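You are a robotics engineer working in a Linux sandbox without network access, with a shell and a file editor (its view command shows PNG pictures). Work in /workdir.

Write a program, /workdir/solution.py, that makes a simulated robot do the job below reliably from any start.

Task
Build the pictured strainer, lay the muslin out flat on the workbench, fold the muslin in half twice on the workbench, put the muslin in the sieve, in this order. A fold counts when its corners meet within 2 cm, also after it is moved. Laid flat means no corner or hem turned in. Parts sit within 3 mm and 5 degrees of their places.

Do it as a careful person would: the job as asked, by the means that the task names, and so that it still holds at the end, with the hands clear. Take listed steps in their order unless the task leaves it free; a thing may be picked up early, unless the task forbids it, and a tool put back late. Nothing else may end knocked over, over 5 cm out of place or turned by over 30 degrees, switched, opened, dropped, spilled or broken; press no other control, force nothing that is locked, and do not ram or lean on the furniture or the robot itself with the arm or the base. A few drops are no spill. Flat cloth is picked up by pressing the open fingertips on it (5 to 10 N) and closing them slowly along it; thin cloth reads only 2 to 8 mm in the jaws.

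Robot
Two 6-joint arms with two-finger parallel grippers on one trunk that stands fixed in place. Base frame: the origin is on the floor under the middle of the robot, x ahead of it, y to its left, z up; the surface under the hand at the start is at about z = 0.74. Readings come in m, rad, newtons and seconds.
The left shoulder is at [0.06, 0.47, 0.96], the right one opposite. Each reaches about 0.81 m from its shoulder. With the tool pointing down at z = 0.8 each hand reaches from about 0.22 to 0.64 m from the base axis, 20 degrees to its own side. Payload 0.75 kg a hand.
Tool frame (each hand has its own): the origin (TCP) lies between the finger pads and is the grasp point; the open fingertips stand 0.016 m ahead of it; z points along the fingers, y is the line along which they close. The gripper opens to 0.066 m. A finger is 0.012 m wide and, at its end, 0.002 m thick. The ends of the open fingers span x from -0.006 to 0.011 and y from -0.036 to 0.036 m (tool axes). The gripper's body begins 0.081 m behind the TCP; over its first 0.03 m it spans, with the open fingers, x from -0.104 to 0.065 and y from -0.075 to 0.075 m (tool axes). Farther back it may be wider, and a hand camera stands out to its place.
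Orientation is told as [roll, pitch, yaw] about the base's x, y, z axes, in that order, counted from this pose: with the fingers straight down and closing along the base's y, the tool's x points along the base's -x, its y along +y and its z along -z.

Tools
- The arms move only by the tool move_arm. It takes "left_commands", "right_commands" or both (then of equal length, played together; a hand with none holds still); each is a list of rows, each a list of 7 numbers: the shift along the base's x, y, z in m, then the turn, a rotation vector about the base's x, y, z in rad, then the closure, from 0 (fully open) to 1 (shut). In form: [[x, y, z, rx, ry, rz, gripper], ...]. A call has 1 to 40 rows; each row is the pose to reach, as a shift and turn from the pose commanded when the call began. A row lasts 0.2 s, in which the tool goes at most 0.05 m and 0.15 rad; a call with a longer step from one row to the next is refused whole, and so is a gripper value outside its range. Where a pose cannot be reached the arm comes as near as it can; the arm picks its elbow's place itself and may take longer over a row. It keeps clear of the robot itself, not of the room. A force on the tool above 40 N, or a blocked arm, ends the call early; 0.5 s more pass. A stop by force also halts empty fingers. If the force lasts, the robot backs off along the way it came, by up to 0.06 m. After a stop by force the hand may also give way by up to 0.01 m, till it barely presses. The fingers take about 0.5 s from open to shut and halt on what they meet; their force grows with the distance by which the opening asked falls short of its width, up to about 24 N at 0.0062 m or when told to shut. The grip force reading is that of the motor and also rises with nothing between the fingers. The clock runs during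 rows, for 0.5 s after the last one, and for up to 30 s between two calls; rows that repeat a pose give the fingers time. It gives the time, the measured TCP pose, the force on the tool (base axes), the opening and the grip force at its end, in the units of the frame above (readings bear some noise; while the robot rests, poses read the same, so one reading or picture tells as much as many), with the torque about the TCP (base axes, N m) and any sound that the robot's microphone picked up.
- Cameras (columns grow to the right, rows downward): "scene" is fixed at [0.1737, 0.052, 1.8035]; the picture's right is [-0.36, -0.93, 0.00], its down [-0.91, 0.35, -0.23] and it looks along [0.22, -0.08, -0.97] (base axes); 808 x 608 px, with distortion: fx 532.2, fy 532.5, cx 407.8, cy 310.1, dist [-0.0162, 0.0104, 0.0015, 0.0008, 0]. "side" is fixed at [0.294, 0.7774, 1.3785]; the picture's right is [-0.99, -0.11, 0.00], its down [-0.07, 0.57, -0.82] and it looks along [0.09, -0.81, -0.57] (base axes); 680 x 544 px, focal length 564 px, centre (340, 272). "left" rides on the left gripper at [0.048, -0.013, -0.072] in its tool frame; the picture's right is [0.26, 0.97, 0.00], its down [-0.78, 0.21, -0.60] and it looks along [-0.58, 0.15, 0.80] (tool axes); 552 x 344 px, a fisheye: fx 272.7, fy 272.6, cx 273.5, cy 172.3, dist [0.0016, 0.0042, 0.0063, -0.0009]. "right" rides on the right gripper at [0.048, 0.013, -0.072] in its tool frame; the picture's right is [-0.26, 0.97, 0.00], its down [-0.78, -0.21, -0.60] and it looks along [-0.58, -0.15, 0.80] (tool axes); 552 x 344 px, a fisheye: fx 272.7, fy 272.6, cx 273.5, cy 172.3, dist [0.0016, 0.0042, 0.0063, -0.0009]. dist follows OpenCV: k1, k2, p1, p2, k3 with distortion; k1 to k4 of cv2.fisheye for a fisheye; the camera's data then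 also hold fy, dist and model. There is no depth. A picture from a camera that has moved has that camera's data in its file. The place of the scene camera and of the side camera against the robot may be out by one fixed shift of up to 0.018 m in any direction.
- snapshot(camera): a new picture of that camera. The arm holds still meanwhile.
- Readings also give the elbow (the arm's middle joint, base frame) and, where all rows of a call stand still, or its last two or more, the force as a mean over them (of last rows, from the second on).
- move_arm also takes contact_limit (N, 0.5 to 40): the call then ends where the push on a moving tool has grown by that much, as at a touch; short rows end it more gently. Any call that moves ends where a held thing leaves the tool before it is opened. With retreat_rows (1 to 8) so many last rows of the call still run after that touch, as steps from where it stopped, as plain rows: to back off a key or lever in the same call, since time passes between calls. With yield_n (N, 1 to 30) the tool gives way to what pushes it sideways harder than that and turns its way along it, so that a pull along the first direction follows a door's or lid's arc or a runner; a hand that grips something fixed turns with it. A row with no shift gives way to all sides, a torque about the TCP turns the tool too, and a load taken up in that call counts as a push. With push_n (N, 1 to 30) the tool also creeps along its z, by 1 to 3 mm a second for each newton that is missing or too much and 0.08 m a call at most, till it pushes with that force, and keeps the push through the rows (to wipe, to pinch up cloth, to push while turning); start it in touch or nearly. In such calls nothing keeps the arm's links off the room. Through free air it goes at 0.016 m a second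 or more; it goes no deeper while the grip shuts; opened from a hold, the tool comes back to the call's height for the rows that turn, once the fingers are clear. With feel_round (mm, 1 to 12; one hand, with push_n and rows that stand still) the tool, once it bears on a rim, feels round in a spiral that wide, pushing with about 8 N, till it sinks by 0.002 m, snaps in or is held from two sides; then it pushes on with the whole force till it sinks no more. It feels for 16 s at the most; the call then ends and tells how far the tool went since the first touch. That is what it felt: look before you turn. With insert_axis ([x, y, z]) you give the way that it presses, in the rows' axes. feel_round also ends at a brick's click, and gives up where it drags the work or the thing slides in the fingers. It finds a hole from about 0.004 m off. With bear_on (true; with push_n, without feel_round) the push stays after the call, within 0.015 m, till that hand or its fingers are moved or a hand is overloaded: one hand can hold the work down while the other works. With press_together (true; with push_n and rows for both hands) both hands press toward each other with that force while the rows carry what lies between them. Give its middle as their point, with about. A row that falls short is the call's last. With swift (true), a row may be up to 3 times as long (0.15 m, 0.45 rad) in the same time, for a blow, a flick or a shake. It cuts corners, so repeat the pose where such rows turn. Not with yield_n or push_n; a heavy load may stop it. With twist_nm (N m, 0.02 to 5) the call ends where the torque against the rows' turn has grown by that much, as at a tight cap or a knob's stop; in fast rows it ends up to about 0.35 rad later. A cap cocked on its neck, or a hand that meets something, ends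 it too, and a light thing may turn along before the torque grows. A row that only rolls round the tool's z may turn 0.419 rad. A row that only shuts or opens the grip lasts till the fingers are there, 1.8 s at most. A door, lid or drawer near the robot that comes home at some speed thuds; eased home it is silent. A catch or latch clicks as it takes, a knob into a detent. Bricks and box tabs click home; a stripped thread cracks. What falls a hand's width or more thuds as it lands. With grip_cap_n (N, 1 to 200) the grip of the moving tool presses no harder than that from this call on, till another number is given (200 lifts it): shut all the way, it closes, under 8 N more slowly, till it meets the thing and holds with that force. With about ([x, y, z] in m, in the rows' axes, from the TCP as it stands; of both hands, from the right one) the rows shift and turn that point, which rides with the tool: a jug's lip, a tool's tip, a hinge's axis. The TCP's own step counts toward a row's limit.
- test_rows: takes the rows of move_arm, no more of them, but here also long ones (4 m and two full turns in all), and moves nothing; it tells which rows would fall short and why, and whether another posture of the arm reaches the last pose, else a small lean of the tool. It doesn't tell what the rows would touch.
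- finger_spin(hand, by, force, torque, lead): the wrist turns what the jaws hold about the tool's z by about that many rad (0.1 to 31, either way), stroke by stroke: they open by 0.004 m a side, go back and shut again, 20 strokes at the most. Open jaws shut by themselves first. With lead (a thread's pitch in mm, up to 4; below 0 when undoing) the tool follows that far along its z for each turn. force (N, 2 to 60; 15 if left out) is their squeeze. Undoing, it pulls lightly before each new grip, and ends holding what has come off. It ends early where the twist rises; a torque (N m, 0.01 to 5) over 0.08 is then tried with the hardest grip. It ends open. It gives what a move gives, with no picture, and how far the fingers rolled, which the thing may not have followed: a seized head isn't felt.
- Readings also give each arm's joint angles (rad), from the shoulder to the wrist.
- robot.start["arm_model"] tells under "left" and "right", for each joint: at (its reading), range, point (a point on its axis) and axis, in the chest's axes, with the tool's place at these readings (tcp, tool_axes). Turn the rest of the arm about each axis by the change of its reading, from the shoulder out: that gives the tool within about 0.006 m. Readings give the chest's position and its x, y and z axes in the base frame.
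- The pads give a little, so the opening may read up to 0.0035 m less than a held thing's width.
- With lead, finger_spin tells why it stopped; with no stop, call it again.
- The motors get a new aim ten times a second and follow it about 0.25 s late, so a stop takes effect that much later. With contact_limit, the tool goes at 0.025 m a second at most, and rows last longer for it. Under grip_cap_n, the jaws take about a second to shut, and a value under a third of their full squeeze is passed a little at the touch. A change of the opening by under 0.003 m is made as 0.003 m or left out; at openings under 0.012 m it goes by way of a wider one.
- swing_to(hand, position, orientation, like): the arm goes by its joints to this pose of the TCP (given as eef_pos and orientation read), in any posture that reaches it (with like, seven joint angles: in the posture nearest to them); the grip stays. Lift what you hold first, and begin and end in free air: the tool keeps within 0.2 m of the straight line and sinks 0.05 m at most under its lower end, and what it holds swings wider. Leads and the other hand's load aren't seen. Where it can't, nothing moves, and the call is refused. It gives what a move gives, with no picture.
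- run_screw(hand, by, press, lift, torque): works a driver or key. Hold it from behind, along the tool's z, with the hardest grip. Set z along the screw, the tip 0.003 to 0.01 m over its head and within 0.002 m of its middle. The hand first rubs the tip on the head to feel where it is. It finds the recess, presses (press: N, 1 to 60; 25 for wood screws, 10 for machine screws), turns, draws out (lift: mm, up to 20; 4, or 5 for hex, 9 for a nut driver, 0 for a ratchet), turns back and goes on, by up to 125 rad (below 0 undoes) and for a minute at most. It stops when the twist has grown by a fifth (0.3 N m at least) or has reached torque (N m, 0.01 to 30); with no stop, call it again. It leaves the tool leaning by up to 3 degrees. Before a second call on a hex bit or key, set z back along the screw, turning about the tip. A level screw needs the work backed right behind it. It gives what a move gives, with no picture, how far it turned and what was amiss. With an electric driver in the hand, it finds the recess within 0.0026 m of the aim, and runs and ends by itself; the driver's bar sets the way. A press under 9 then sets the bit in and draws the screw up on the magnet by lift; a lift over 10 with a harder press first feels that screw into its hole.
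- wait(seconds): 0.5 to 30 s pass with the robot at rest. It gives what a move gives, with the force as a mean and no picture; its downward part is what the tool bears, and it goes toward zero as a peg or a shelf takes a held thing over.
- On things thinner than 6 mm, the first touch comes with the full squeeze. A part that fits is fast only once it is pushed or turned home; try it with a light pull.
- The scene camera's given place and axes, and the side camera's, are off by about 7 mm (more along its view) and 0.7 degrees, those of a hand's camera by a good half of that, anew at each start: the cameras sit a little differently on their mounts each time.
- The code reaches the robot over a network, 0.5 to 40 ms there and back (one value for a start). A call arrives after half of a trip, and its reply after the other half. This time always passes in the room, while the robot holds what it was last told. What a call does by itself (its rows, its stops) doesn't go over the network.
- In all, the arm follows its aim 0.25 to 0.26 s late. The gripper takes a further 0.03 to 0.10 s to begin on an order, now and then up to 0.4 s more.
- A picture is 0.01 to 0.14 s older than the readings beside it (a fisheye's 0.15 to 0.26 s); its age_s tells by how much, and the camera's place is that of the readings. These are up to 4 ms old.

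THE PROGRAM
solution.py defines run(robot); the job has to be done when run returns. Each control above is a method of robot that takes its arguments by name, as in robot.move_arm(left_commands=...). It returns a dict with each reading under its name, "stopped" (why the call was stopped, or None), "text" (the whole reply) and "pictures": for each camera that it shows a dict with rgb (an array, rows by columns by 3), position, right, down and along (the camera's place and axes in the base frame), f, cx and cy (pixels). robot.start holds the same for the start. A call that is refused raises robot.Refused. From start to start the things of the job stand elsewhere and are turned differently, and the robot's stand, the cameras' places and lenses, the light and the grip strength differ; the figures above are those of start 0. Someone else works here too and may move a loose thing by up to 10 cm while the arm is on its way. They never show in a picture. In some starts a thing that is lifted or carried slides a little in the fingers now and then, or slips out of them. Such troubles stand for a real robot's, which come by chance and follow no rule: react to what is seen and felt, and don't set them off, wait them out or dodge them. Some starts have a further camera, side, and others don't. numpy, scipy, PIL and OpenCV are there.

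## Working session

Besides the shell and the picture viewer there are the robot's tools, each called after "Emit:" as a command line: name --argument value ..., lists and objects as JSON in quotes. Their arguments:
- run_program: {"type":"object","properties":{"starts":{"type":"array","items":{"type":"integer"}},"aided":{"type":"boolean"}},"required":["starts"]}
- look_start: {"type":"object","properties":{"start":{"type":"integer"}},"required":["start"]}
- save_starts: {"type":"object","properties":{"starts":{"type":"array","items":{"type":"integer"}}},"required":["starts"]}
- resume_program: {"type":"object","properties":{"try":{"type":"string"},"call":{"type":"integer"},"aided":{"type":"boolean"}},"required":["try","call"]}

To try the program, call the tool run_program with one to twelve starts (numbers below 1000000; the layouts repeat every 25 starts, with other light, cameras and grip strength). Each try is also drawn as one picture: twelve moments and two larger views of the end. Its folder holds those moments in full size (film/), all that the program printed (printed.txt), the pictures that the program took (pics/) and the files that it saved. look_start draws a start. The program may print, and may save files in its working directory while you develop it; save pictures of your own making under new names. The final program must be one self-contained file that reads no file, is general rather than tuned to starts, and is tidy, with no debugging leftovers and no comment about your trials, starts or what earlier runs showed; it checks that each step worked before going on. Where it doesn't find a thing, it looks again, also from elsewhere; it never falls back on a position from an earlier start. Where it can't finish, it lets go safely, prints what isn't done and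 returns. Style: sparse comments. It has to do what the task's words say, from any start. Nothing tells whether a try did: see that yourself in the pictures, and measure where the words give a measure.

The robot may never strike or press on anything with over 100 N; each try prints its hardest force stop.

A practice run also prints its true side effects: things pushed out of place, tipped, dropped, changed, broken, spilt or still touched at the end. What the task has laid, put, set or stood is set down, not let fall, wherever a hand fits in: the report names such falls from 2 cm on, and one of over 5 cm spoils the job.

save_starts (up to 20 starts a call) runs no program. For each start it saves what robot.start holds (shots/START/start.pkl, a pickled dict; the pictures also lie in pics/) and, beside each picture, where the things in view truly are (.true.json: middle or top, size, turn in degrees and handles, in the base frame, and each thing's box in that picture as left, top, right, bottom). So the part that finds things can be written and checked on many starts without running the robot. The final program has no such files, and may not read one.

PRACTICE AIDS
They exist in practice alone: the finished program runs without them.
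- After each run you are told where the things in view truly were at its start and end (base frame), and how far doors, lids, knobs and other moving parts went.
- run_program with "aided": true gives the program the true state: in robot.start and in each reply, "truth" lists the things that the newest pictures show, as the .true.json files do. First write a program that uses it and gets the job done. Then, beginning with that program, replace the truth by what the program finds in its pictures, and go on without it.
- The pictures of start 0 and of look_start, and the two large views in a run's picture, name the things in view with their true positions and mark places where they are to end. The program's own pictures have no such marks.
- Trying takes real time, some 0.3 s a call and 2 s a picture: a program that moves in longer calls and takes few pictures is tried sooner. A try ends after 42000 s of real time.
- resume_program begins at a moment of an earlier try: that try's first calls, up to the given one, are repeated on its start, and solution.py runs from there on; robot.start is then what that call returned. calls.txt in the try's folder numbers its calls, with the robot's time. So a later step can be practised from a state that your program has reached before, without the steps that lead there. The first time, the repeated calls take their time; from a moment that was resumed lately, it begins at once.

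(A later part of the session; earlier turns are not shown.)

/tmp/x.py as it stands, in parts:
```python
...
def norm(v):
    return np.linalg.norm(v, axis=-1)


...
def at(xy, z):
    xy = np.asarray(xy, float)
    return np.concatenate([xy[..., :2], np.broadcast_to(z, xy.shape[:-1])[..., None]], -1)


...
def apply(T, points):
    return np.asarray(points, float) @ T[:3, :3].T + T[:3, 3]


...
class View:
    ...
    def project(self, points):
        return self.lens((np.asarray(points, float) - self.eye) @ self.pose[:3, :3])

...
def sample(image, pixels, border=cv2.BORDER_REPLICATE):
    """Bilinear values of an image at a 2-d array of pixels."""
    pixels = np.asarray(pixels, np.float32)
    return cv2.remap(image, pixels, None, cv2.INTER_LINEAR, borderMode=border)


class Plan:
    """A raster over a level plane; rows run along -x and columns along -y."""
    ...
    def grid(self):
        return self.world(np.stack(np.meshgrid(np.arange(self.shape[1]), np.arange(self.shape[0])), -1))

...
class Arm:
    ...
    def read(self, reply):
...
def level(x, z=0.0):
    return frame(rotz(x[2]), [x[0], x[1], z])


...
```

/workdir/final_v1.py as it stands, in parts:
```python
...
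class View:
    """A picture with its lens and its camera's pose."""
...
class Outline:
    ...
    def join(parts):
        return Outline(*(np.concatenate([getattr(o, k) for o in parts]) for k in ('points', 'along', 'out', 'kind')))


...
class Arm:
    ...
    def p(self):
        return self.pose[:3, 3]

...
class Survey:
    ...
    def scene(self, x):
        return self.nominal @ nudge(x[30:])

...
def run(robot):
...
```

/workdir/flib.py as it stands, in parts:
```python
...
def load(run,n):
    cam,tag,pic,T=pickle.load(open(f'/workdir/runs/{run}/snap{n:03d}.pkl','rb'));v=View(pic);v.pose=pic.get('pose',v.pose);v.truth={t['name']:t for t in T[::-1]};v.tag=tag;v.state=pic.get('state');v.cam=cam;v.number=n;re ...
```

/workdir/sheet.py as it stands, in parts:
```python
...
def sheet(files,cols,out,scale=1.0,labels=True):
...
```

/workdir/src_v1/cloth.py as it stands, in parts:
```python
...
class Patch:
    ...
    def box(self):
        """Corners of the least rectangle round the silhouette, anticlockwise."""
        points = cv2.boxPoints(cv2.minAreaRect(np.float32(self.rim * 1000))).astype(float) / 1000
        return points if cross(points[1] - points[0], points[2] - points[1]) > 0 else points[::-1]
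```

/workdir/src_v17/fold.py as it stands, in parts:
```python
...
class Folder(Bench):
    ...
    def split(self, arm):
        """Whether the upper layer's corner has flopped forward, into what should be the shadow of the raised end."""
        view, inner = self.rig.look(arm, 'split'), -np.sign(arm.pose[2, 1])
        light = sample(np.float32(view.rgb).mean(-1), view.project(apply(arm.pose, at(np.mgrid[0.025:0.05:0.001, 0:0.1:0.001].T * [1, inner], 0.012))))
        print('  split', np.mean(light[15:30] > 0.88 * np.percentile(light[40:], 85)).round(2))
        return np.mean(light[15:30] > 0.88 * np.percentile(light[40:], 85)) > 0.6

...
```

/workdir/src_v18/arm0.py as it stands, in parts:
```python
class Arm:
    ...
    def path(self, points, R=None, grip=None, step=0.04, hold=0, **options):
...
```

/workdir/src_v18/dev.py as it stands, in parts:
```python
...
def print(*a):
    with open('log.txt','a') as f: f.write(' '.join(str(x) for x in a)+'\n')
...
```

Emit:
run_program --starts '[200,201,202,203,204,205,206,207,208,209,210,211]' --aided false

```text
start 200: the program ran to its end; ended at 1123 s after 760 calls; force stops 1, the hardest at 46 N; side effects: none; picture: runs/087_start200/film.png
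truly, at the start (base frame, m): bamboo leg middle [0.314, 0.178, 0.81], turned 91.0 degrees; bamboo leg middle [0.315, 0.118, 0.81], turned 91.0 degrees; bamboo leg middle [0.317, 0.058, 0.81], turned 91.0 degrees; bamboo leg middle [0.318, -0.002, 0.81], turned 91.0 degrees; sieve middle [0.529, 0.282, 0.772], turned -100.0 degrees; muslin middle [0.435, -0.242, 0.758], its own corners [[0.53, -0.269, 0.742], [0.497, -0.192, 0.741], [0.368, -0.155, 0.742], [0.414, -0.341, 0.741]], 26% lying open; workbench top [0.593, -0.23, 0.74], turned 91.0 degrees; sieve top [0.529, 0.282, 0.772], turned 80.0 degrees; parts board middle [0.44, 0.151, 0.75], turned -89.0 degrees; drip stand middle [0.478, 0.032, 0.771], turned -89.0 degrees; basket middle [0.384, -0.605, 0.765], turned -89.0 degrees
truly, at the end (base frame, m): bamboo leg middle [0.616, 0.167, 0.816], turned 155.0 degrees; bamboo leg middle [0.44, 0.171, 0.816], turned 96.0 degrees; bamboo leg middle [0.437, -0.005, 0.816], turned 78.0 degrees; bamboo leg middle [0.613, -0.009, 0.816], turned 66.0 degrees; sieve middle [0.527, 0.081, 0.883], turned -91.0 degrees; muslin middle [0.527, 0.071, 0.887], its own corners [[0.449, 0.119, 0.886], [0.45, 0.116, 0.889], [0.448, 0.113, 0.895], [0.448, 0.113, 0.884]], 26% lying open; workbench top [0.593, -0.23, 0.74], turned 91.0 degrees; sieve top [0.527, 0.081, 0.883], turned 89.0 degrees; basket middle [0.384, -0.605, 0.765], turned -89.0 degrees; parts board middle [0.44, 0.151, 0.75], turned -89.0 degrees; steel platter middle [0.559, -0.601, 0.752], turned -89.0 degrees; small balance middle [0.501, -0.817, 0.772], turned -89.0 degrees; drip stand middle [0.526, 0.081, 0.771], turned -91.0 degrees; yellow key middle [0.425, -0.869, 0.773], slid to -0.0 (shut 0.0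, open 0.002)
truly, parts that move: yellow key slides from 0 (shut) to 2 (open) mm: -0 at the start, -0 to -0 on the way, -0 at the end

start 201: the program ran to its end; ended at 1032 s after 629 calls; force stops 2, the hardest at 49 N; side effects: none; picture: runs/087_start201/film.png
truly, at the start (base frame, m): bamboo leg middle [0.395, 0.148, 0.81], turned 85.0 degrees; bamboo leg middle [0.391, 0.088, 0.81], turned 85.0 degrees; bamboo leg middle [0.386, 0.028, 0.81], turned 85.0 degrees; bamboo leg middle [0.381, -0.032, 0.81], turned 85.0 degrees; sieve middle [0.58, 0.251, 0.772], turned -92.0 degrees; muslin middle [0.426, -0.311, 0.761], its own corners [[0.517, -0.313, 0.748], [0.454, -0.26, 0.741], [0.347, -0.268, 0.742], [0.426, -0.421, 0.747]], 22% lying open; workbench top [0.63, -0.288, 0.74], turned 85.0 degrees; sieve top [0.58, 0.251, 0.772], turned 88.0 degrees; parts board middle [0.518, 0.108, 0.75], turned -95.0 degrees; drip stand middle [0.543, -0.015, 0.771], turned -95.0 degrees; basket middle [0.382, -0.639, 0.765], turned -95.0 degrees
truly, at the end (base frame, m): bamboo leg middle [0.696, 0.113, 0.816], turned 136.0 degrees; bamboo leg middle [0.521, 0.133, 0.816], turned 90.0 degrees; bamboo leg middle [0.501, -0.041, 0.816], turned 74.0 degrees; bamboo leg middle [0.676, -0.062, 0.816], turned 61.0 degrees; sieve middle [0.598, 0.035, 0.883], turned -97.0 degrees; muslin middle [0.599, 0.037, 0.887], its own corners [[0.54, 0.113, 0.884], [0.558, 0.111, 0.887], [0.541, 0.098, 0.888], [0.536, 0.108, 0.884]], 26% lying open; workbench top [0.63, -0.288, 0.74], turned 85.0 degrees; sieve top [0.598, 0.035, 0.883], turned 83.0 degrees; basket middle [0.382, -0.639, 0.765], turned -95.0 degrees; parts board middle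 [0.518, 0.107, 0.75], turned -95.0 degrees; steel platter middle [0.556, -0.653, 0.752], turned -95.0 degrees; drip stand middle [0.598, 0.036, 0.771], turned -97.0 degrees; small balance middle [0.476, -0.862, 0.772], turned -95.0 degrees; yellow key middle [0.395, -0.906, 0.773], slid to -0.0 (shut 0.0, open 0.002)
truly, parts that move: yellow key slides from 0 (shut) to 2 (open) mm: -0 at the start, -0 to -0 on the way, -0 at the end

start 202: the program ran to its end; ended at 2120 s after 1249 calls; force stops 0; side effects: none; picture: runs/087_start202/film.png
truly, at the start (base frame, m): bamboo leg middle [0.392, 0.387, 0.81], turned 87.0 degrees; bamboo leg middle [0.389, 0.327, 0.81], turned 87.0 degrees; bamboo leg middle [0.385, 0.267, 0.81], turned 87.0 degrees; bamboo leg middle [0.382, 0.207, 0.81], turned 87.0 degrees; sieve middle [0.557, 0.467, 0.772], turned -93.0 degrees; muslin middle [0.46, -0.065, 0.761], its own corners [[0.55, -0.058, 0.748], [0.495, -0.015, 0.741], [0.384, -0.01, 0.741], [0.458, -0.168, 0.741]], 22% lying open; workbench top [0.637, -0.043, 0.74], turned 87.0 degrees; sieve top [0.557, 0.467, 0.772], turned 87.0 degrees; parts board middle [0.515, 0.35, 0.75], turned -93.0 degrees; drip stand middle [0.543, 0.228, 0.771], turned -93.0 degrees; basket middle [0.397, -0.4, 0.765], turned -93.0 degrees
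truly, at the end (base frame, m): bamboo leg middle [0.622, 0.137, 0.816], turned 129.0 degrees; bamboo leg middle [0.632, 0.313, 0.816], turned 109.0 degrees; bamboo leg middle [0.446, 0.146, 0.816], turned 79.0 degrees; bamboo leg middle [0.456, 0.323, 0.816], turned 58.0 degrees; sieve middle [0.538, 0.23, 0.883], turned -93.0 degrees; muslin middle [0.535, 0.232, 0.887], its own corners [[0.474, 0.302, 0.886], [0.486, 0.286, 0.888], [0.478, 0.3, 0.886], [0.48, 0.295, 0.896]], 27% lying open; workbench top [0.637, -0.043, 0.74], turned 87.0 degrees; sieve top [0.538, 0.23, 0.883], turned 87.0 degrees; basket middle [0.397, -0.4, 0.765], turned -93.0 degrees; parts board middle [0.515, 0.349, 0.75], turned -93.0 degrees; steel platter middle [0.572, -0.41, 0.752], turned -93.0 degrees; drip stand middle [0.539, 0.23, 0.771], turned -93.0 degrees; small balance middle [0.496, -0.621, 0.772], turned -93.0 degrees; yellow key middle [0.416, -0.666, 0.773], slid to -0.0 (shut 0.0, open 0.002)
truly, parts that move: yellow key slides from 0 (shut) to 2 (open) mm: -0 at the start, -0 to -0 on the way, -0 at the end

start 203: the program ran to its end; ended at 1644 s after 995 calls; force stops 1, the hardest at 53 N; side effects: none; picture: runs/087_start203/film.png
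truly, at the start (base frame, m): bamboo leg middle [0.389, 0.159, 0.81], turned 90.0 degrees; bamboo leg middle [0.389, 0.099, 0.81], turned 90.0 degrees; bamboo leg middle [0.39, 0.039, 0.81], turned 90.0 degrees; bamboo leg middle [0.39, -0.021, 0.81], turned 90.0 degrees; sieve middle [0.617, 0.281, 0.772], turned -86.0 degrees; muslin middle [0.439, -0.29, 0.76], its own corners [[0.523, -0.286, 0.746], [0.464, -0.236, 0.741], [0.362, -0.235, 0.741], [0.435, -0.39, 0.741]], 22% lying open; workbench top [0.66, -0.255, 0.74], turned 90.0 degrees; sieve top [0.617, 0.281, 0.772], turned 94.0 degrees; parts board middle [0.514, 0.13, 0.75], turned -90.0 degrees; drip stand middle [0.55, 0.01, 0.771], turned -90.0 degrees
truly, at the end (base frame, m): bamboo leg middle [0.689, 0.143, 0.816], turned 150.0 degrees; bamboo leg middle [0.513, 0.148, 0.816], turned 87.0 degrees; bamboo leg middle [0.509, -0.028, 0.816], turned 78.0 degrees; bamboo leg middle [0.684, -0.032, 0.816], turned 103.0 degrees; sieve middle [0.6, 0.058, 0.883], turned -92.0 degrees; muslin middle [0.594, 0.061, 0.887], its own corners [[0.528, 0.117, 0.893], [0.528, 0.123, 0.894], [0.524, 0.122, 0.886], [0.522, 0.12, 0.885]], 27% lying open; workbench top [0.66, -0.255, 0.74], turned 90.0 degrees; sieve top [0.6, 0.058, 0.883], turned 88.0 degrees; basket middle [0.442, -0.626, 0.765], turned -90.0 degrees; parts board middle [0.514, 0.13, 0.75], turned -90.0 degrees; steel platter middle [0.617, -0.625, 0.752], turned -90.0 degrees; small balance middle [0.555, -0.84, 0.772], turned -90.0 degrees; drip stand middle [0.599, 0.058, 0.771], turned -91.0 degrees; yellow key middle [0.477, -0.89, 0.773], slid to -0.0 (shut 0.0, open 0.002)
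truly, parts that move: yellow key slides from 0 (shut) to 2 (open) mm: -0 at the start, -0 to -0 on the way, -0 at the end

start 204: the program ran to its end; ended at 508 s after 351 calls; force stops 1, the hardest at 45 N; side effects: none; picture: runs/087_start204/film.png
truly, at the start (base frame, m): bamboo leg middle [0.324, 0.265, 0.81], turned 93.0 degrees; bamboo leg middle [0.327, 0.205, 0.81], turned 93.0 degrees; bamboo leg middle [0.33, 0.145, 0.81], turned 93.0 degrees; bamboo leg middle [0.333, 0.086, 0.81], turned 93.0 degrees; sieve middle [0.48, 0.363, 0.772], turned -87.0 degrees; muslin middle [0.525, -0.177, 0.761], its own corners [[0.617, -0.199, 0.753], [0.577, -0.119, 0.74], [0.462, -0.1, 0.741], [0.528, -0.247, 0.741]], 23% lying open; workbench top [0.613, -0.136, 0.74], turned 93.0 degrees; sieve top [0.48, 0.363, 0.772], turned 93.0 degrees; parts board middle [0.451, 0.241, 0.75], turned -87.0 degrees; drip stand middle [0.491, 0.123, 0.771], turned -87.0 degrees
truly, at the end (base frame, m): bamboo leg middle [0.584, 0.045, 0.816], turned 147.0 degrees; bamboo leg middle [0.572, 0.221, 0.816], turned 102.0 degrees; bamboo leg middle [0.396, 0.209, 0.816], turned 104.0 degrees; bamboo leg middle [0.408, 0.033, 0.816], turned 85.0 degrees; sieve middle [0.49, 0.126, 0.883], turned -86.0 degrees; muslin middle [0.479, 0.137, 0.886], its own corners [[0.402, 0.179, 0.889], [0.406, 0.188, 0.885], [0.409, 0.194, 0.888], [0.402, 0.186, 0.885]], 27% lying open; workbench top [0.613, -0.136, 0.74], turned 93.0 degrees; sieve top [0.49, 0.126, 0.883], turned 94.0 degrees; basket middle [0.412, -0.516, 0.765], turned -87.0 degrees; parts board middle [0.451, 0.242, 0.75], turned -87.0 degrees; steel platter middle [0.587, -0.508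, 0.752], turned -87.0 degrees; drip stand middle [0.49, 0.127, 0.771], turned -86.0 degrees; small balance middle [0.534, -0.726, 0.772], turned -87.0 degrees; yellow key middle [0.459, -0.779, 0.773], slid to -0.0 (shut 0.0, open 0.002)
truly, parts that move: yellow key slides from 0 (shut) to 2 (open) mm: -0 at the start, -0 to -0 on the way, -0 at the end

start 205: the program ran to its end; ended at 510 s after 380 calls; force stops 0; side effects: none; picture: runs/087_start205/film.png
truly, at the start (base frame, m): bamboo leg middle [0.338, 0.324, 0.81], turned 89.0 degrees; bamboo leg middle [0.336, 0.264, 0.81], turned 89.0 degrees; bamboo leg middle [0.335, 0.204, 0.81], turned 89.0 degrees; bamboo leg middle [0.334, 0.144, 0.81], turned 89.0 degrees; sieve middle [0.551, 0.4, 0.772], turned 178.0 degrees; muslin middle [0.461, -0.12, 0.76], its own corners [[0.552, -0.113, 0.741], [0.5, -0.052, 0.741], [0.399, -0.062, 0.741], [0.477, -0.2, 0.741]], 21% lying open; workbench top [0.599, -0.096, 0.74], turned 89.0 degrees; sieve top [0.551, 0.4, 0.772], turned -2.0 degrees; parts board middle [0.462, 0.292, 0.75], turned -91.0 degrees; drip stand middle [0.495, 0.171, 0.771], turned -91.0 degrees; basket middle [0.374, -0.462, 0.765], turned -91.0 degrees
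truly, at the end (base frame, m): bamboo leg middle [0.573, 0.083, 0.816], turned 136.0 degrees; bamboo leg middle [0.579, 0.258, 0.816], turned 103.0 degrees; bamboo leg middle [0.397, 0.089, 0.816], turned 37.0 degrees; bamboo leg middle [0.403, 0.265, 0.816], turned 154.0 degrees; sieve middle [0.488, 0.173, 0.883], turned 178.0 degrees; muslin middle [0.488, 0.165, 0.886], its own corners [[0.419, 0.222, 0.892], [0.416, 0.218, 0.884], [0.415, 0.223, 0.889], [0.418, 0.224, 0.89]], 27% lying open; workbench top [0.599, -0.096, 0.74], turned 89.0 degrees; sieve top [0.488, 0.173, 0.883], turned 88.0 degrees; basket middle [0.374, -0.462, 0.765], turned -91.0 degrees; parts board middle [0.462, 0.292, 0.75], turned -91.0 degrees; steel platter middle [0.549, -0.465, 0.752], turned -91.0 degrees; drip stand middle [0.488, 0.173, 0.771], turned -92.0 degrees; small balance middle [0.482, -0.679, 0.772], turned -91.0 degrees; yellow key middle [0.403, -0.727, 0.773], slid to -0.0 (shut 0.0, open 0.002)
truly, parts that move: yellow key slides from 0 (shut) to 2 (open) mm: -0 at the start, -0 to -0 on the way, -0 at the end

start 206: the program ran to its end; ended at 649 s after 414 calls; force stops 0; side effects: none; picture: runs/087_start206/film.png
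truly, at the start (base frame, m): bamboo leg middle [0.317, 0.139, 0.81], turned 94.0 degrees; bamboo leg middle [0.321, 0.08, 0.81], turned 94.0 degrees; bamboo leg middle [0.325, 0.02, 0.81], turned 94.0 degrees; bamboo leg middle [0.328, -0.04, 0.81], turned 94.0 degrees; sieve middle [0.471, 0.239, 0.772], turned -86.0 degrees; muslin middle [0.465, -0.278, 0.761], its own corners [[0.551, -0.231, 0.747], [0.47, -0.208, 0.741], [0.379, -0.236, 0.746], [0.506, -0.35, 0.741]], 20% lying open; workbench top [0.612, -0.258, 0.74], turned 94.0 degrees; sieve top [0.471, 0.239, 0.772], turned 94.0 degrees; drip stand middle [0.486, 0.0, 0.771], turned -86.0 degrees; parts board middle [0.444, 0.117, 0.75], turned -86.0 degrees; basket middle [0.417, -0.641, 0.765], turned -86.0 degrees; steel platter middle [0.591, -0.63, 0.752], turned -86.0 degrees; leaflet middle [0.773, -0.098, 0.873], turned -96.0 degrees
truly, at the end (base frame, m): bamboo leg middle [0.617, 0.144, 0.816], turned 157.0 degrees; bamboo leg middle [0.441, 0.136, 0.816], turned 100.0 degrees; bamboo leg middle [0.449, -0.039, 0.816], turned 70.0 degrees; bamboo leg middle [0.625, -0.031, 0.816], turned 70.0 degrees; sieve middle [0.534, 0.052, 0.883], turned -87.0 degrees; muslin middle [0.52, 0.062, 0.886], its own corners [[0.445, 0.109, 0.886], [0.442, 0.11, 0.884], [0.444, 0.114, 0.884], [0.446, 0.113, 0.885]], 26% lying open; workbench top [0.612, -0.258, 0.74], turned 94.0 degrees; sieve top [0.534, 0.052, 0.883], turned 93.0 degrees; basket middle [0.417, -0.641, 0.765], turned -86.0 degrees; parts board middle [0.443, 0.116, 0.75], turned -86.0 degrees; steel platter middle [0.591, -0.63, 0.752], turned -86.0 degrees; drip stand middle [0.533, 0.053, 0.771], turned -87.0 degrees; small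 balance middle [0.542, -0.848, 0.772], turned -86.0 degrees; yellow key middle [0.467, -0.903, 0.773], slid to -0.0 (shut 0.0, open 0.002)
truly, parts that move: yellow key slides from 0 (shut) to 2 (open) mm: -0 at the start, -0 to -0 on the way, -0 at the end

start 207: the program ran to its end; ended at 812 s after 504 calls; force stops 0; side effects: none; picture: runs/087_start207/film.png
truly, at the start (base frame, m): bamboo leg middle [0.333, 0.177, 0.81], turned 92.0 degrees; bamboo leg middle [0.335, 0.117, 0.81], turned 92.0 degrees; bamboo leg middle [0.338, 0.057, 0.81], turned 92.0 degrees; bamboo leg middle [0.341, -0.003, 0.81], turned 92.0 degrees; sieve middle [0.527, 0.3, 0.772], turned -179.0 degrees; muslin middle [0.421, -0.257, 0.759], its own corners [[0.503, -0.301, 0.753], [0.475, -0.23, 0.741], [0.354, -0.194, 0.743], [0.378, -0.354, 0.741]], 24% lying open; workbench top [0.62, -0.226, 0.74], turned 92.0 degrees; sieve top [0.527, 0.3, 0.772], turned 1.0 degrees; parts board middle [0.459, 0.152, 0.75], turned -88.0 degrees; drip stand middle [0.499, 0.034, 0.771], turned -88.0 degrees
truly, at the end (base frame, m): bamboo leg middle [0.632, 0.174, 0.816], turned 152.0 degrees; bamboo leg middle [0.456, 0.167, 0.816], turned 100.0 degrees; bamboo leg middle [0.463, -0.009, 0.816], turned 79.0 degrees; bamboo leg middle [0.639, -0.002, 0.816], turned 38.0 degrees; sieve middle [0.548, 0.082, 0.883], turned -178.0 degrees; muslin middle [0.551, 0.073, 0.887], its own corners [[0.481, 0.137, 0.884], [0.489, 0.137, 0.889], [0.481, 0.126, 0.896], [0.511, 0.115, 0.888]], 26% lying open; workbench top [0.62, -0.226, 0.74], turned 92.0 degrees; sieve top [0.548, 0.082, 0.883], turned 92.0 degrees; basket middle [0.417, -0.605, 0.765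], turned -88.0 degrees; parts board middle [0.459, 0.152, 0.75], turned -87.0 degrees; steel platter middle [0.592, -0.598, 0.752], turned -88.0 degrees; drip stand middle [0.548, 0.082, 0.771], turned -88.0 degrees; small balance middle [0.538, -0.815, 0.772], turned -88.0 degrees; yellow key middle [0.462, -0.869, 0.773], slid to -0.0 (shut 0.0, open 0.002)
truly, parts that move: yellow key slides from 0 (shut) to 2 (open) mm: -0 at the start, -0 to -0 on the way, -0 at the end

start 208: the program ran to its end; ended at 509 s after 344 calls; force stops 2, the hardest at 40 N; side effects: none; picture: runs/087_start208/film.png
truly, at the start (base frame, m): bamboo leg middle [0.353, 0.195, 0.81], turned 87.0 degrees; bamboo leg middle [0.35, 0.135, 0.81], turned 87.0 degrees; bamboo leg middle [0.347, 0.075, 0.81], turned 87.0 degrees; bamboo leg middle [0.344, 0.015, 0.81], turned 87.0 degrees; sieve middle [0.571, 0.295, 0.772], turned -1.0 degrees; muslin middle [0.395, -0.225, 0.758], its own corners [[0.486, -0.234, 0.744], [0.445, -0.159, 0.741], [0.325, -0.15, 0.741], [0.392, -0.32, 0.741]], 24% lying open; workbench top [0.6, -0.234, 0.74], turned 87.0 degrees; sieve top [0.571, 0.295, 0.772], turned 179.0 degrees; parts board middle [0.477, 0.158, 0.75], turned -93.0 degrees; drip stand middle [0.505, 0.036, 0.771], turned -93.0 degrees
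truly, at the end (base frame, m): bamboo leg middle [0.653, 0.171, 0.816], turned 140.0 degrees; bamboo leg middle [0.477, 0.181, 0.816], turned 94.0 degrees; bamboo leg middle [0.466, 0.006, 0.816], turned 72.0 degrees; bamboo leg middle [0.642, -0.005, 0.816], turned 64.0 degrees; sieve middle [0.56, 0.088, 0.883], turned -3.0 degrees; muslin middle [0.561, 0.083, 0.886], its own corners [[0.495, 0.146, 0.89], [0.498, 0.148, 0.884], [0.5, 0.149, 0.889], [0.496, 0.149, 0.891]], 26% lying open; workbench top [0.6, -0.234, 0.74], turned 87.0 degrees; sieve top [0.56, 0.088, 0.883], turned 87.0 degrees; basket middle [0.361, -0.592, 0.765], turned -93.0 degrees; parts board middle [0.477, 0.158, 0.75], turned -93.0 degrees; steel platter middle [0.536, -0.601, 0.752], turned -93.0 degrees; drip stand middle [0.56, 0.088, 0.771], turned -93.0 degrees; small balance middle [0.461, -0.813, 0.772], turned -93.0 degrees; yellow key middle [0.381, -0.858, 0.773], slid to -0.0 (shut 0.0, open 0.002)
truly, parts that move: yellow key slides from 0 (shut) to 2 (open) mm: -0 at the start, -0 to -0 on the way, -0 at the end

start 209: the program ran to its end; ended at 2454 s after 1562 calls; force stops 9, the hardest at 66 N; side effects: none; picture: runs/087_start209/film.png
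truly, at the start (base frame, m): bamboo leg middle [0.329, 0.134, 0.81], turned 85.0 degrees; bamboo leg middle [0.324, 0.074, 0.81], turned 85.0 degrees; bamboo leg middle [0.318, 0.014, 0.81], turned 85.0 degrees; bamboo leg middle [0.313, -0.046, 0.81], turned 85.0 degrees; sieve middle [0.579, 0.204, 0.772], turned -97.0 degrees; muslin middle [0.324, -0.351, 0.758], its own corners [[0.412, -0.332, 0.745], [0.351, -0.282, 0.741], [0.24, -0.344, 0.743], [0.33, -0.441, 0.74]], 21% lying open; workbench top [0.559, -0.304, 0.74], turned 85.0 degrees; sieve top [0.579, 0.204, 0.772], turned 83.0 degrees; parts board middle [0.451, 0.092, 0.75], turned -95.0 degrees; drip stand middle [0.475, -0.03, 0.771], turned -95.0 degrees; basket middle [0.307, -0.653, 0.765], turned -95.0 degrees; steel platter middle [0.481, -0.669, 0.752], turned -95.0 degrees
truly, at the end (base frame, m): bamboo leg middle [0.626, 0.103, 0.816], turned 141.0 degrees; bamboo leg middle [0.451, 0.121, 0.816], turned 91.0 degrees; bamboo leg middle [0.433, -0.054, 0.816], turned 70.0 degrees; bamboo leg middle [0.609, -0.072, 0.816], turned 59.0 degrees; sieve middle [0.53, 0.025, 0.883], turned -96.0 degrees; muslin middle [0.327, -0.206, 0.755], its own corners [[0.409, -0.226, 0.759], [0.302, -0.171, 0.765], [0.329, -0.34, 0.741], [0.266, -0.187, 0.76]], 25% lying open; workbench top [0.559, -0.304, 0.74], turned 85.0 degrees; sieve top [0.53, 0.025, 0.883], turned 84.0 degrees; basket middle [0.307, -0.653, 0.765], turned -95.0 degrees; folded yellow t-shirt middle [0.501, 0.541, 0.769], turned -94.0 degrees; folded yellow t-shirt middle [0.519, 0.544, 0.749], turned -97.0 degrees
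truly, parts that move: yellow key slides from 0 (shut) to 2 (open) mm: -0 at the start, -0 to -0 on the way, -0 at the end
Not done: laying the muslin out flat, folding it in half twice, putting it in the sieve (the muslin does not lie flat).

start 210: the program ran to its end; ended at 1241 s after 920 calls; force stops 1, the hardest at 53 N; side effects: none; picture: runs/087_start210/film.png
truly, at the start (base frame, m): bamboo leg middle [0.309, 0.25, 0.81], turned 92.0 degrees; bamboo leg middle [0.311, 0.19, 0.81], turned 92.0 degrees; bamboo leg middle [0.313, 0.13, 0.81], turned 92.0 degrees; bamboo leg middle [0.315, 0.07, 0.81], turned 92.0 degrees; sieve middle [0.451, 0.341, 0.772], turned -172.0 degrees; muslin middle [0.468, -0.16, 0.757], its own corners [[0.566, -0.152, 0.741], [0.506, -0.091, 0.741], [0.41, -0.083, 0.742], [0.453, -0.269, 0.743]], 27% lying open; workbench top [0.592, -0.156, 0.74], turned 92.0 degrees; sieve top [0.451, 0.341, 0.772], turned 8.0 degrees; drip stand middle [0.474, 0.105, 0.771], turned -88.0 degrees; parts board middle [0.435, 0.224, 0.75], turned -88.0 degrees; basket middle [0.387, -0.533, 0.765], turned -88.0 degrees
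truly, at the end (base frame, m): bamboo leg middle [0.563, 0.021, 0.816], turned 146.0 degrees; bamboo leg middle [0.56, 0.197, 0.816], turned 101.0 degrees; bamboo leg middle [0.384, 0.193, 0.816], turned 101.0 degrees; bamboo leg middle [0.387, 0.017, 0.816], turned 84.0 degrees; sieve middle [0.474, 0.106, 0.883], turned -179.0 degrees; muslin middle [0.478, 0.096, 0.887], its own corners [[0.404, 0.146, 0.884], [0.407, 0.147, 0.895], [0.402, 0.147, 0.895], [0.403, 0.145, 0.893]], 26% lying open; workbench top [0.592, -0.156, 0.74], turned 92.0 degrees; sieve top [0.474, 0.106, 0.883], turned 91.0 degrees; basket middle [0.387, -0.533, 0.765], turned -88.0 degrees; parts board middle [0.435, 0.225, 0.75], turned -88.0 degrees; steel platter middle [0.562, -0.527, 0.752], turned -88.0 degrees; drip stand middle [0.474, 0.107, 0.771], turned -89.0 degrees; small balance middle [0.506, -0.744, 0.772], turned -88.0 degrees; yellow key middle [0.43, -0.797, 0.773], slid to -0.0 (shut 0.0, open 0.002)
truly, parts that move: yellow key slides from 0 (shut) to 2 (open) mm: -0 at the start, -0 to -0 on the way, -0 at the end

start 211: the program ran to its end; ended at 928 s after 634 calls; force stops 2, the hardest at 55 N; side effects: none; picture: runs/087_start211/film.png
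truly, at the start (base frame, m): bamboo leg middle [0.335, 0.333, 0.81], turned 91.0 degrees; bamboo leg middle [0.336, 0.273, 0.81], turned 91.0 degrees; bamboo leg middle [0.337, 0.213, 0.81], turned 91.0 degrees; bamboo leg middle [0.338, 0.153, 0.81], turned 91.0 degrees; sieve middle [0.553, 0.444, 0.772], turned -10.0 degrees; muslin middle [0.397, -0.078, 0.762], its own corners [[0.46, -0.142, 0.754], [0.461, -0.054, 0.74], [0.344, 0.004, 0.742], [0.377, -0.147, 0.741]], 23% lying open; workbench top [0.61, -0.078, 0.74], turned 91.0 degrees; sieve top [0.553, 0.444, 0.772], turned 170.0 degrees; parts board middle [0.46, 0.305, 0.75], turned -89.0 degrees; drip stand middle [0.497, 0.186, 0.771], turned -89.0 degrees
truly, at the end (base frame, m): bamboo leg middle [0.583, 0.102, 0.816], turned 138.0 degrees; bamboo leg middle [0.581, 0.278, 0.816], turned 106.0 degrees; bamboo leg middle [0.407, 0.1, 0.816], turned 40.0 degrees; bamboo leg middle [0.405, 0.276, 0.816], turned 145.0 degrees; sieve middle [0.494, 0.189, 0.883], turned 1.0 degrees; muslin middle [0.494, 0.184, 0.887], its own corners [[0.423, 0.243, 0.891], [0.431, 0.249, 0.888], [0.433, 0.244, 0.898], [0.421, 0.24, 0.884]], 27% lying open; workbench top [0.61, -0.078, 0.74], turned 91.0 degrees; sieve top [0.494, 0.189, 0.883], turned 91.0 degrees; basket middle [0.396, -0.451, 0.765], turned -89.0 degrees; parts board middle [0.461, 0.305, 0.75], turned -89.0 degrees; steel platter middle [0.571, -0.448, 0.752], turned -89.0 degrees; drip stand middle [0.494, 0.189, 0.771], turned -89.0 degrees; small balance middle [0.511, -0.664, 0.772], turned -89.0 degrees; yellow key middle [0.433, -0.715, 0.773], slid to -0.0 (shut 0.0, open 0.002)
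truly, parts that move: yellow key slides from 0 (shut) to 2 (open) mm: -0 at the start, -0 to -0 on the way, -0 at the end
```

```bash
cd /workdir; ls runs/087_start207 | head; ls runs/087_start207/pics | wc -l; ls runs/087_start207/pics | tail -4; tail -5 runs/087_start207/calls.txt | cut -c1-200; ls -la --time-style=full-iso runs/087_start2*/film.png | awk '{print $7,$9}'; cat > gaps.py <<'EOF'
import numpy as np,sys,json
def show(C):
    for s,c in C.items():
        c=np.array(c)*1000;d=c[:,None]-c
        g2=np.linalg.norm(d[...,:2],axis=-1);g3=np.linalg.norm(d,axis=-1)
        print(s,'all 2D %.0f 3D %.0f'%(g2.max(),g3.max()),'adjacent',[round(g3[i,(i+1)%4]) for i in range(4)])
if __name__=='__main__': show(eval(sys.stdin.read()))
EOF
python3 gaps.py <<'EOF'
{200:[[0.449, 0.119, 0.886], [0.45, 0.116, 0.889], [0.448, 0.113, 0.895], [0.448, 0.113, 0.884]],
201:[[0.54, 0.113, 0.884], [0.558, 0.111, 0.887], [0.541, 0.098, 0.888], [0.536, 0.108, 0.884]],
202:[[0.474, 0.302, 0.886], [0.486, 0.286, 0.888], [0.478, 0.3, 0.886], [0.48, 0.295, 0.896]],
203:[[0.528, 0.117, 0.893], [0.528, 0.123, 0.894], [0.524, 0.122, 0.886], [0.522, 0.12, 0.885]],
204:[[0.402, 0.179, 0.889], [0.406, 0.188, 0.885], [0.409, 0.194, 0.888], [0.402, 0.186, 0.885]],
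205:[[0.419, 0.222, 0.892], [0.416, 0.218, 0.884], [0.415, 0.223, 0.889], [0.418, 0.224, 0.89]],
206:[[0.445, 0.109, 0.886], [0.442, 0.11, 0.884], [0.444, 0.114, 0.884], [0.446, 0.113, 0.885]],
207:[[0.481, 0.137, 0.884], [0.489, 0.137, 0.889], [0.481, 0.126, 0.896], [0.511, 0.115, 0.888]],
208:[[0.495, 0.146, 0.89], [0.498, 0.148, 0.884], [0.5, 0.149, 0.889], [0.496, 0.149, 0.891]],
210:[[0.404, 0.146, 0.884], [0.407, 0.147, 0.895], [0.402, 0.147, 0.895], [0.403, 0.145, 0.893]],
211:[[0.423, 0.243, 0.891], [0.431, 0.249, 0.888], [0.433, 0.244, 0.898], [0.421, 0.24, 0.884]]}
EOF
```

```text
calls.txt
film
film.png
pics
printed.txt
solution.py
318
538_left.json
538_left.png
541_scene.json
541_scene.png
500 807.2 s move_arm
501 807.2 s snapshot
502 808.9 s move_arm
503 812.3 s move_arm
504 812.3 s snapshot
00:00:00.000000000 runs/087_start200/film.png
00:00:00.000000000 runs/087_start201/film.png
00:00:00.000000000 runs/087_start202/film.png
00:00:00.000000000 runs/087_start203/film.png
00:00:00.000000000 runs/087_start204/film.png
00:00:00.000000000 runs/087_start205/film.png
00:00:00.000000000 runs/087_start206/film.png
00:00:00.000000000 runs/087_start207/film.png
00:00:00.000000000 runs/087_start208/film.png
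00:00:00.000000000 runs/087_start209/film.png
00:00:00.000000000 runs/087_start210/film.png
00:00:00.000000000 runs/087_start211/film.png
200 all 2D 6 3D 11 adjacent [4, 7, 11, 6]
201 all 2D 22 3D 22 adjacent [18, 21, 12, 6]
202 all 2D 20 3D 20 adjacent [20, 16, 11, 14]
203 all 2D 7 3D 11 adjacent [6, 9, 3, 10]
204 all 2D 17 3D 17 adjacent [11, 7, 11, 8]
205 all 2D 6 3D 9 adjacent [9, 7, 3, 3]
206 all 2D 5 3D 5 adjacent [4, 4, 2, 4]
207 all 2D 37 3D 37 adjacent [9, 15, 33, 37]
208 all 2D 6 3D 7 adjacent [7, 5, 4, 3]
210 all 2D 5 3D 11 adjacent [11, 5, 3, 9]
211 all 2D 13 3D 19 adjacent [10, 11, 19, 8]
```

```bash
cd /workdir; cat sheet.py; cat runs/087_start207/pics/541_scene.json | head -c 600; echo; cat > ulib.py <<'EOF'
# viewing unaided runs from their saved pictures
import sys,os,glob,json,pickle,numpy as np,cv2
from sheet import sheet
exec(open('/workdir/final_v1.py').read())
def pics(run):
    out=[]
    for n in sorted(glob.glob(f'/workdir/runs/{run}/pics/*.png'),key=lambda n:int(os.path.basename(n).split('_')[0])):
        k,cam=os.path.basename(n)[:-4].split('_');out.append((int(k),cam,n))
    return out
def view(p):
    d=json.load(open(p[2][:-4]+'.json'));d['rgb']=cv2.imread(p[2])[...,::-1];v=View(d);v.number=p[0];v.cam=p[1];return v
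def bench(run):
    n=int(run.split('start')[1])%25
    T=json.load(open(glob.glob(f'/workdir/shots/{n}/pics/*scene.true.json')[0]));T=T if isinstance(T,list) else T['things']
    return [t for t in T if t['name']=='workbench'][0]
EOF
python3 -c "
from ulib import *
print(bench('087_start207'));print(' '.join(f'{k}{c[0]}' for k,c,n in pics('087_start207')))"
```

```text
import sys,cv2,numpy as np
def sheet(files,cols,out,scale=1.0,labels=True):
    ims=[cv2.imread(f) if isinstance(f,str) else f for f in files]
    ims=[cv2.resize(i,None,fx=scale,fy=scale,interpolation=cv2.INTER_AREA if scale<1 else cv2.INTER_CUBIC) for i in ims]
    h=max(i.shape[0] for i in ims);w=max(i.shape[1] for i in ims)
    rows=(len(ims)+cols-1)//cols
    S=np.zeros((rows*h,cols*w,3),np.uint8)
    for k,i in enumerate(ims):
        r,c=divmod(k,cols);S[r*h:r*h+i.shape[0],c*w:c*w+i.shape[1]]=i
        if labels:
            t=(files[k][-28:] if isinstance(files[k],str) else str(k)) if labels is True else str(labels[k])
            cv2.putText(S,t,(c*w+3,r*h+14),0,0.45,(0,0,0),3);cv2.putText(S,t,(c*w+3,r*h+14),0,0.45,(0,255,255),1)
    cv2.imwrite(out,S)
if __name__=='__main__':
    sheet(sys.argv[4:],int(sys.argv[2]),sys.argv[1],float(sys.argv[3]))
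{"position": [0.1642, -0.2069, 2.1344], "right": [0.4742, -0.8804, 0.0], "down": [-0.8429, -0.454, -0.2889], "along": [0.2543, 0.137, -0.9574], "f": 807.0, "cx": 407.8, "cy": 310.1, "fy": 807.5, "dist": [-0.0162, 0.0104, 0.0015, 0.0008, 0], "model": "radial", "age_s": 0.097}
{'name': 'workbench', 'top': [0.62, -0.226, 0.74], 'size': [1.98, 0.688], 'yaw': 92.0}
0s 0l 0r 0s 3s 5l 8l 10l 12l 15l 17l 20l 22l 26r 29r 31r 33r 36r 38r 41r 43r 47r 50r 53r 56r 58r 60r 64r 69r 73l 76l 79l 82l 84l 86l 90l 95l 99r 101r 106r 108r 111r 113r 117r 119r 124r 127l 130l 134l 136l 138l 141l 144l 147l 149l 153l 156s 157s 159l 161l 167r 168l 169s 171r 172l 173s 175r 176l 177s 179r 180l 181s 185r 186l 187s 193s 195s 196s 202s 204l 205r 224s 225s 227l 228r 239s 240s 242l 243r 261s 262s 264r 275s 276s 278l 279r 292s 299s 310s 317s 324s 331s 338s 340s 351s 353l 354r 367s 369s 371l 372r 378s 381s 384s 386l 387r 389l 390r 391s 393l 394r 398s 400s 401s 402s 403s 405l 406r 419s 421l 422r 428s 430l 431r 433l 434r 435s 437l 438r 442s 444r 451r 452s 454r 456r 458r 467s 473s 475s 489s 491s 497s 498s 518s 525s 528l 532l 538l 541s
```

```bash
cd /workdir; cat >> ulib.py <<'EOF'
def top(run,v,z=.745,step=.002,box=None):
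    b=bench(run);T=level([*b['top'][:2],np.radians(b['yaw']-90)])
    u,w=np.mgrid[.13:-.40:-step,.27:-.36:-step] if box is None else np.mgrid[box[1]:box[0]:-step,box[3]:box[2]:-step]
    return sample(v.rgb,v.project(at(apply(T,at(np.stack([u,w],-1),0.)),z)))[...,::-1]
def around(v,xy,z,half=.11,step=.0005):
    return cv2.remap(v.rgb,np.float32(v.project(at(Plan(np.array(xy)-half,np.array(xy)+half,step).grid(),z))),None,cv2.INTER_CUBIC)[...,::-1]
def stretch(i):
    g=i.astype(np.float32).mean(-1);hi=np.percentile(g,97);return np.uint8(np.clip((i.astype(np.float32)-.55*hi)/(.5*hi),0,1)*255)
EOF
python3 -c "
from ulib import *
r='087_start207';P={p[0]:p for p in pics(r)};ims=[];L=[]
for k in (475,489,491,497,518,525): ims.append(stretch(top(r,view(P[k]),.745,.0006,(-.40,-.15,-.2,.13))));L.append(k)
for k in (528,532,538): ims.append(view(P[k]).rgb[...,::-1]);L.append(k)
ims.append(stretch(around(view(P[541]),(.548,.082),.887,.12,.0006)));L.append(541)
ims.append(view(P[458]).rgb[...,::-1]);L.append(458);ims.append(stretch(top(r,view(P[442]),.745,.0006,(-.40,-.15,-.2,.13))));L.append(442)
sheet(ims,3,'v/a.png',1,L)"
```

```text
(no output)
```

View /workdir/v/a.png

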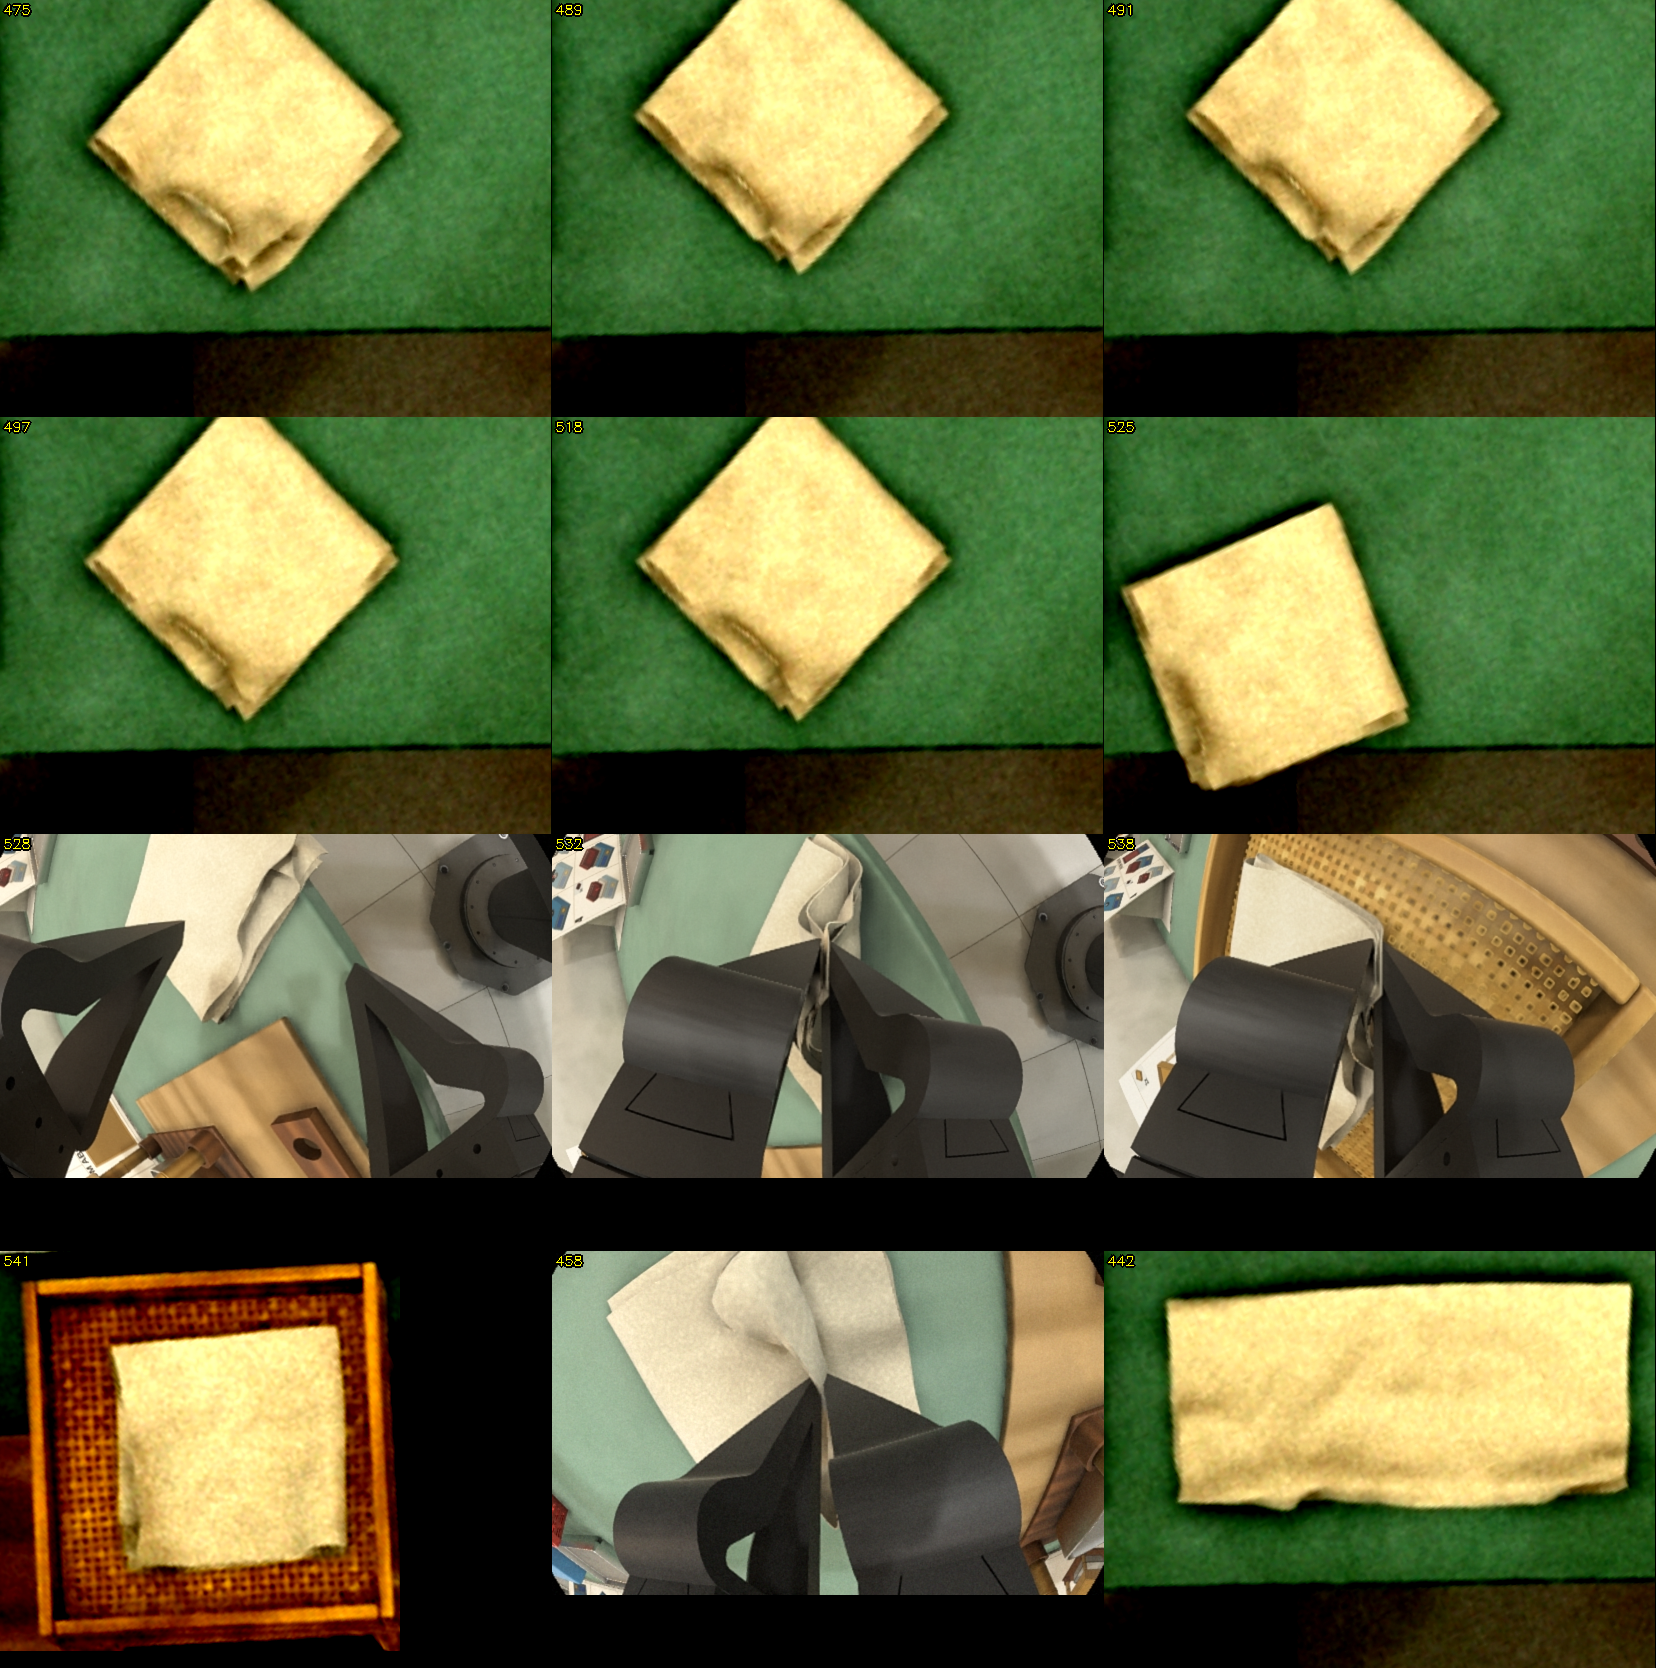

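```bash
cd /workdir; cat > useq.py <<'EOF'
from ulib import *
ims=[];L=[]
for r in sys.argv[2:]:
    r=f'{sys.argv[1]}_start{r}'
    for p in pics(r):
        if p[1]=='scene' and p[0]>185 and p[2].endswith('scene.png'): ims.append(top(r,view(p),.745,.0033,(-.38,.08,-.27,.25)));L.append(f'{r[-2:]}:{p[0]}')
print(len(ims));sheet(ims,12,'v/a.png',1,L)
EOF
python3 useq.py 087 209
```

```text
162
```

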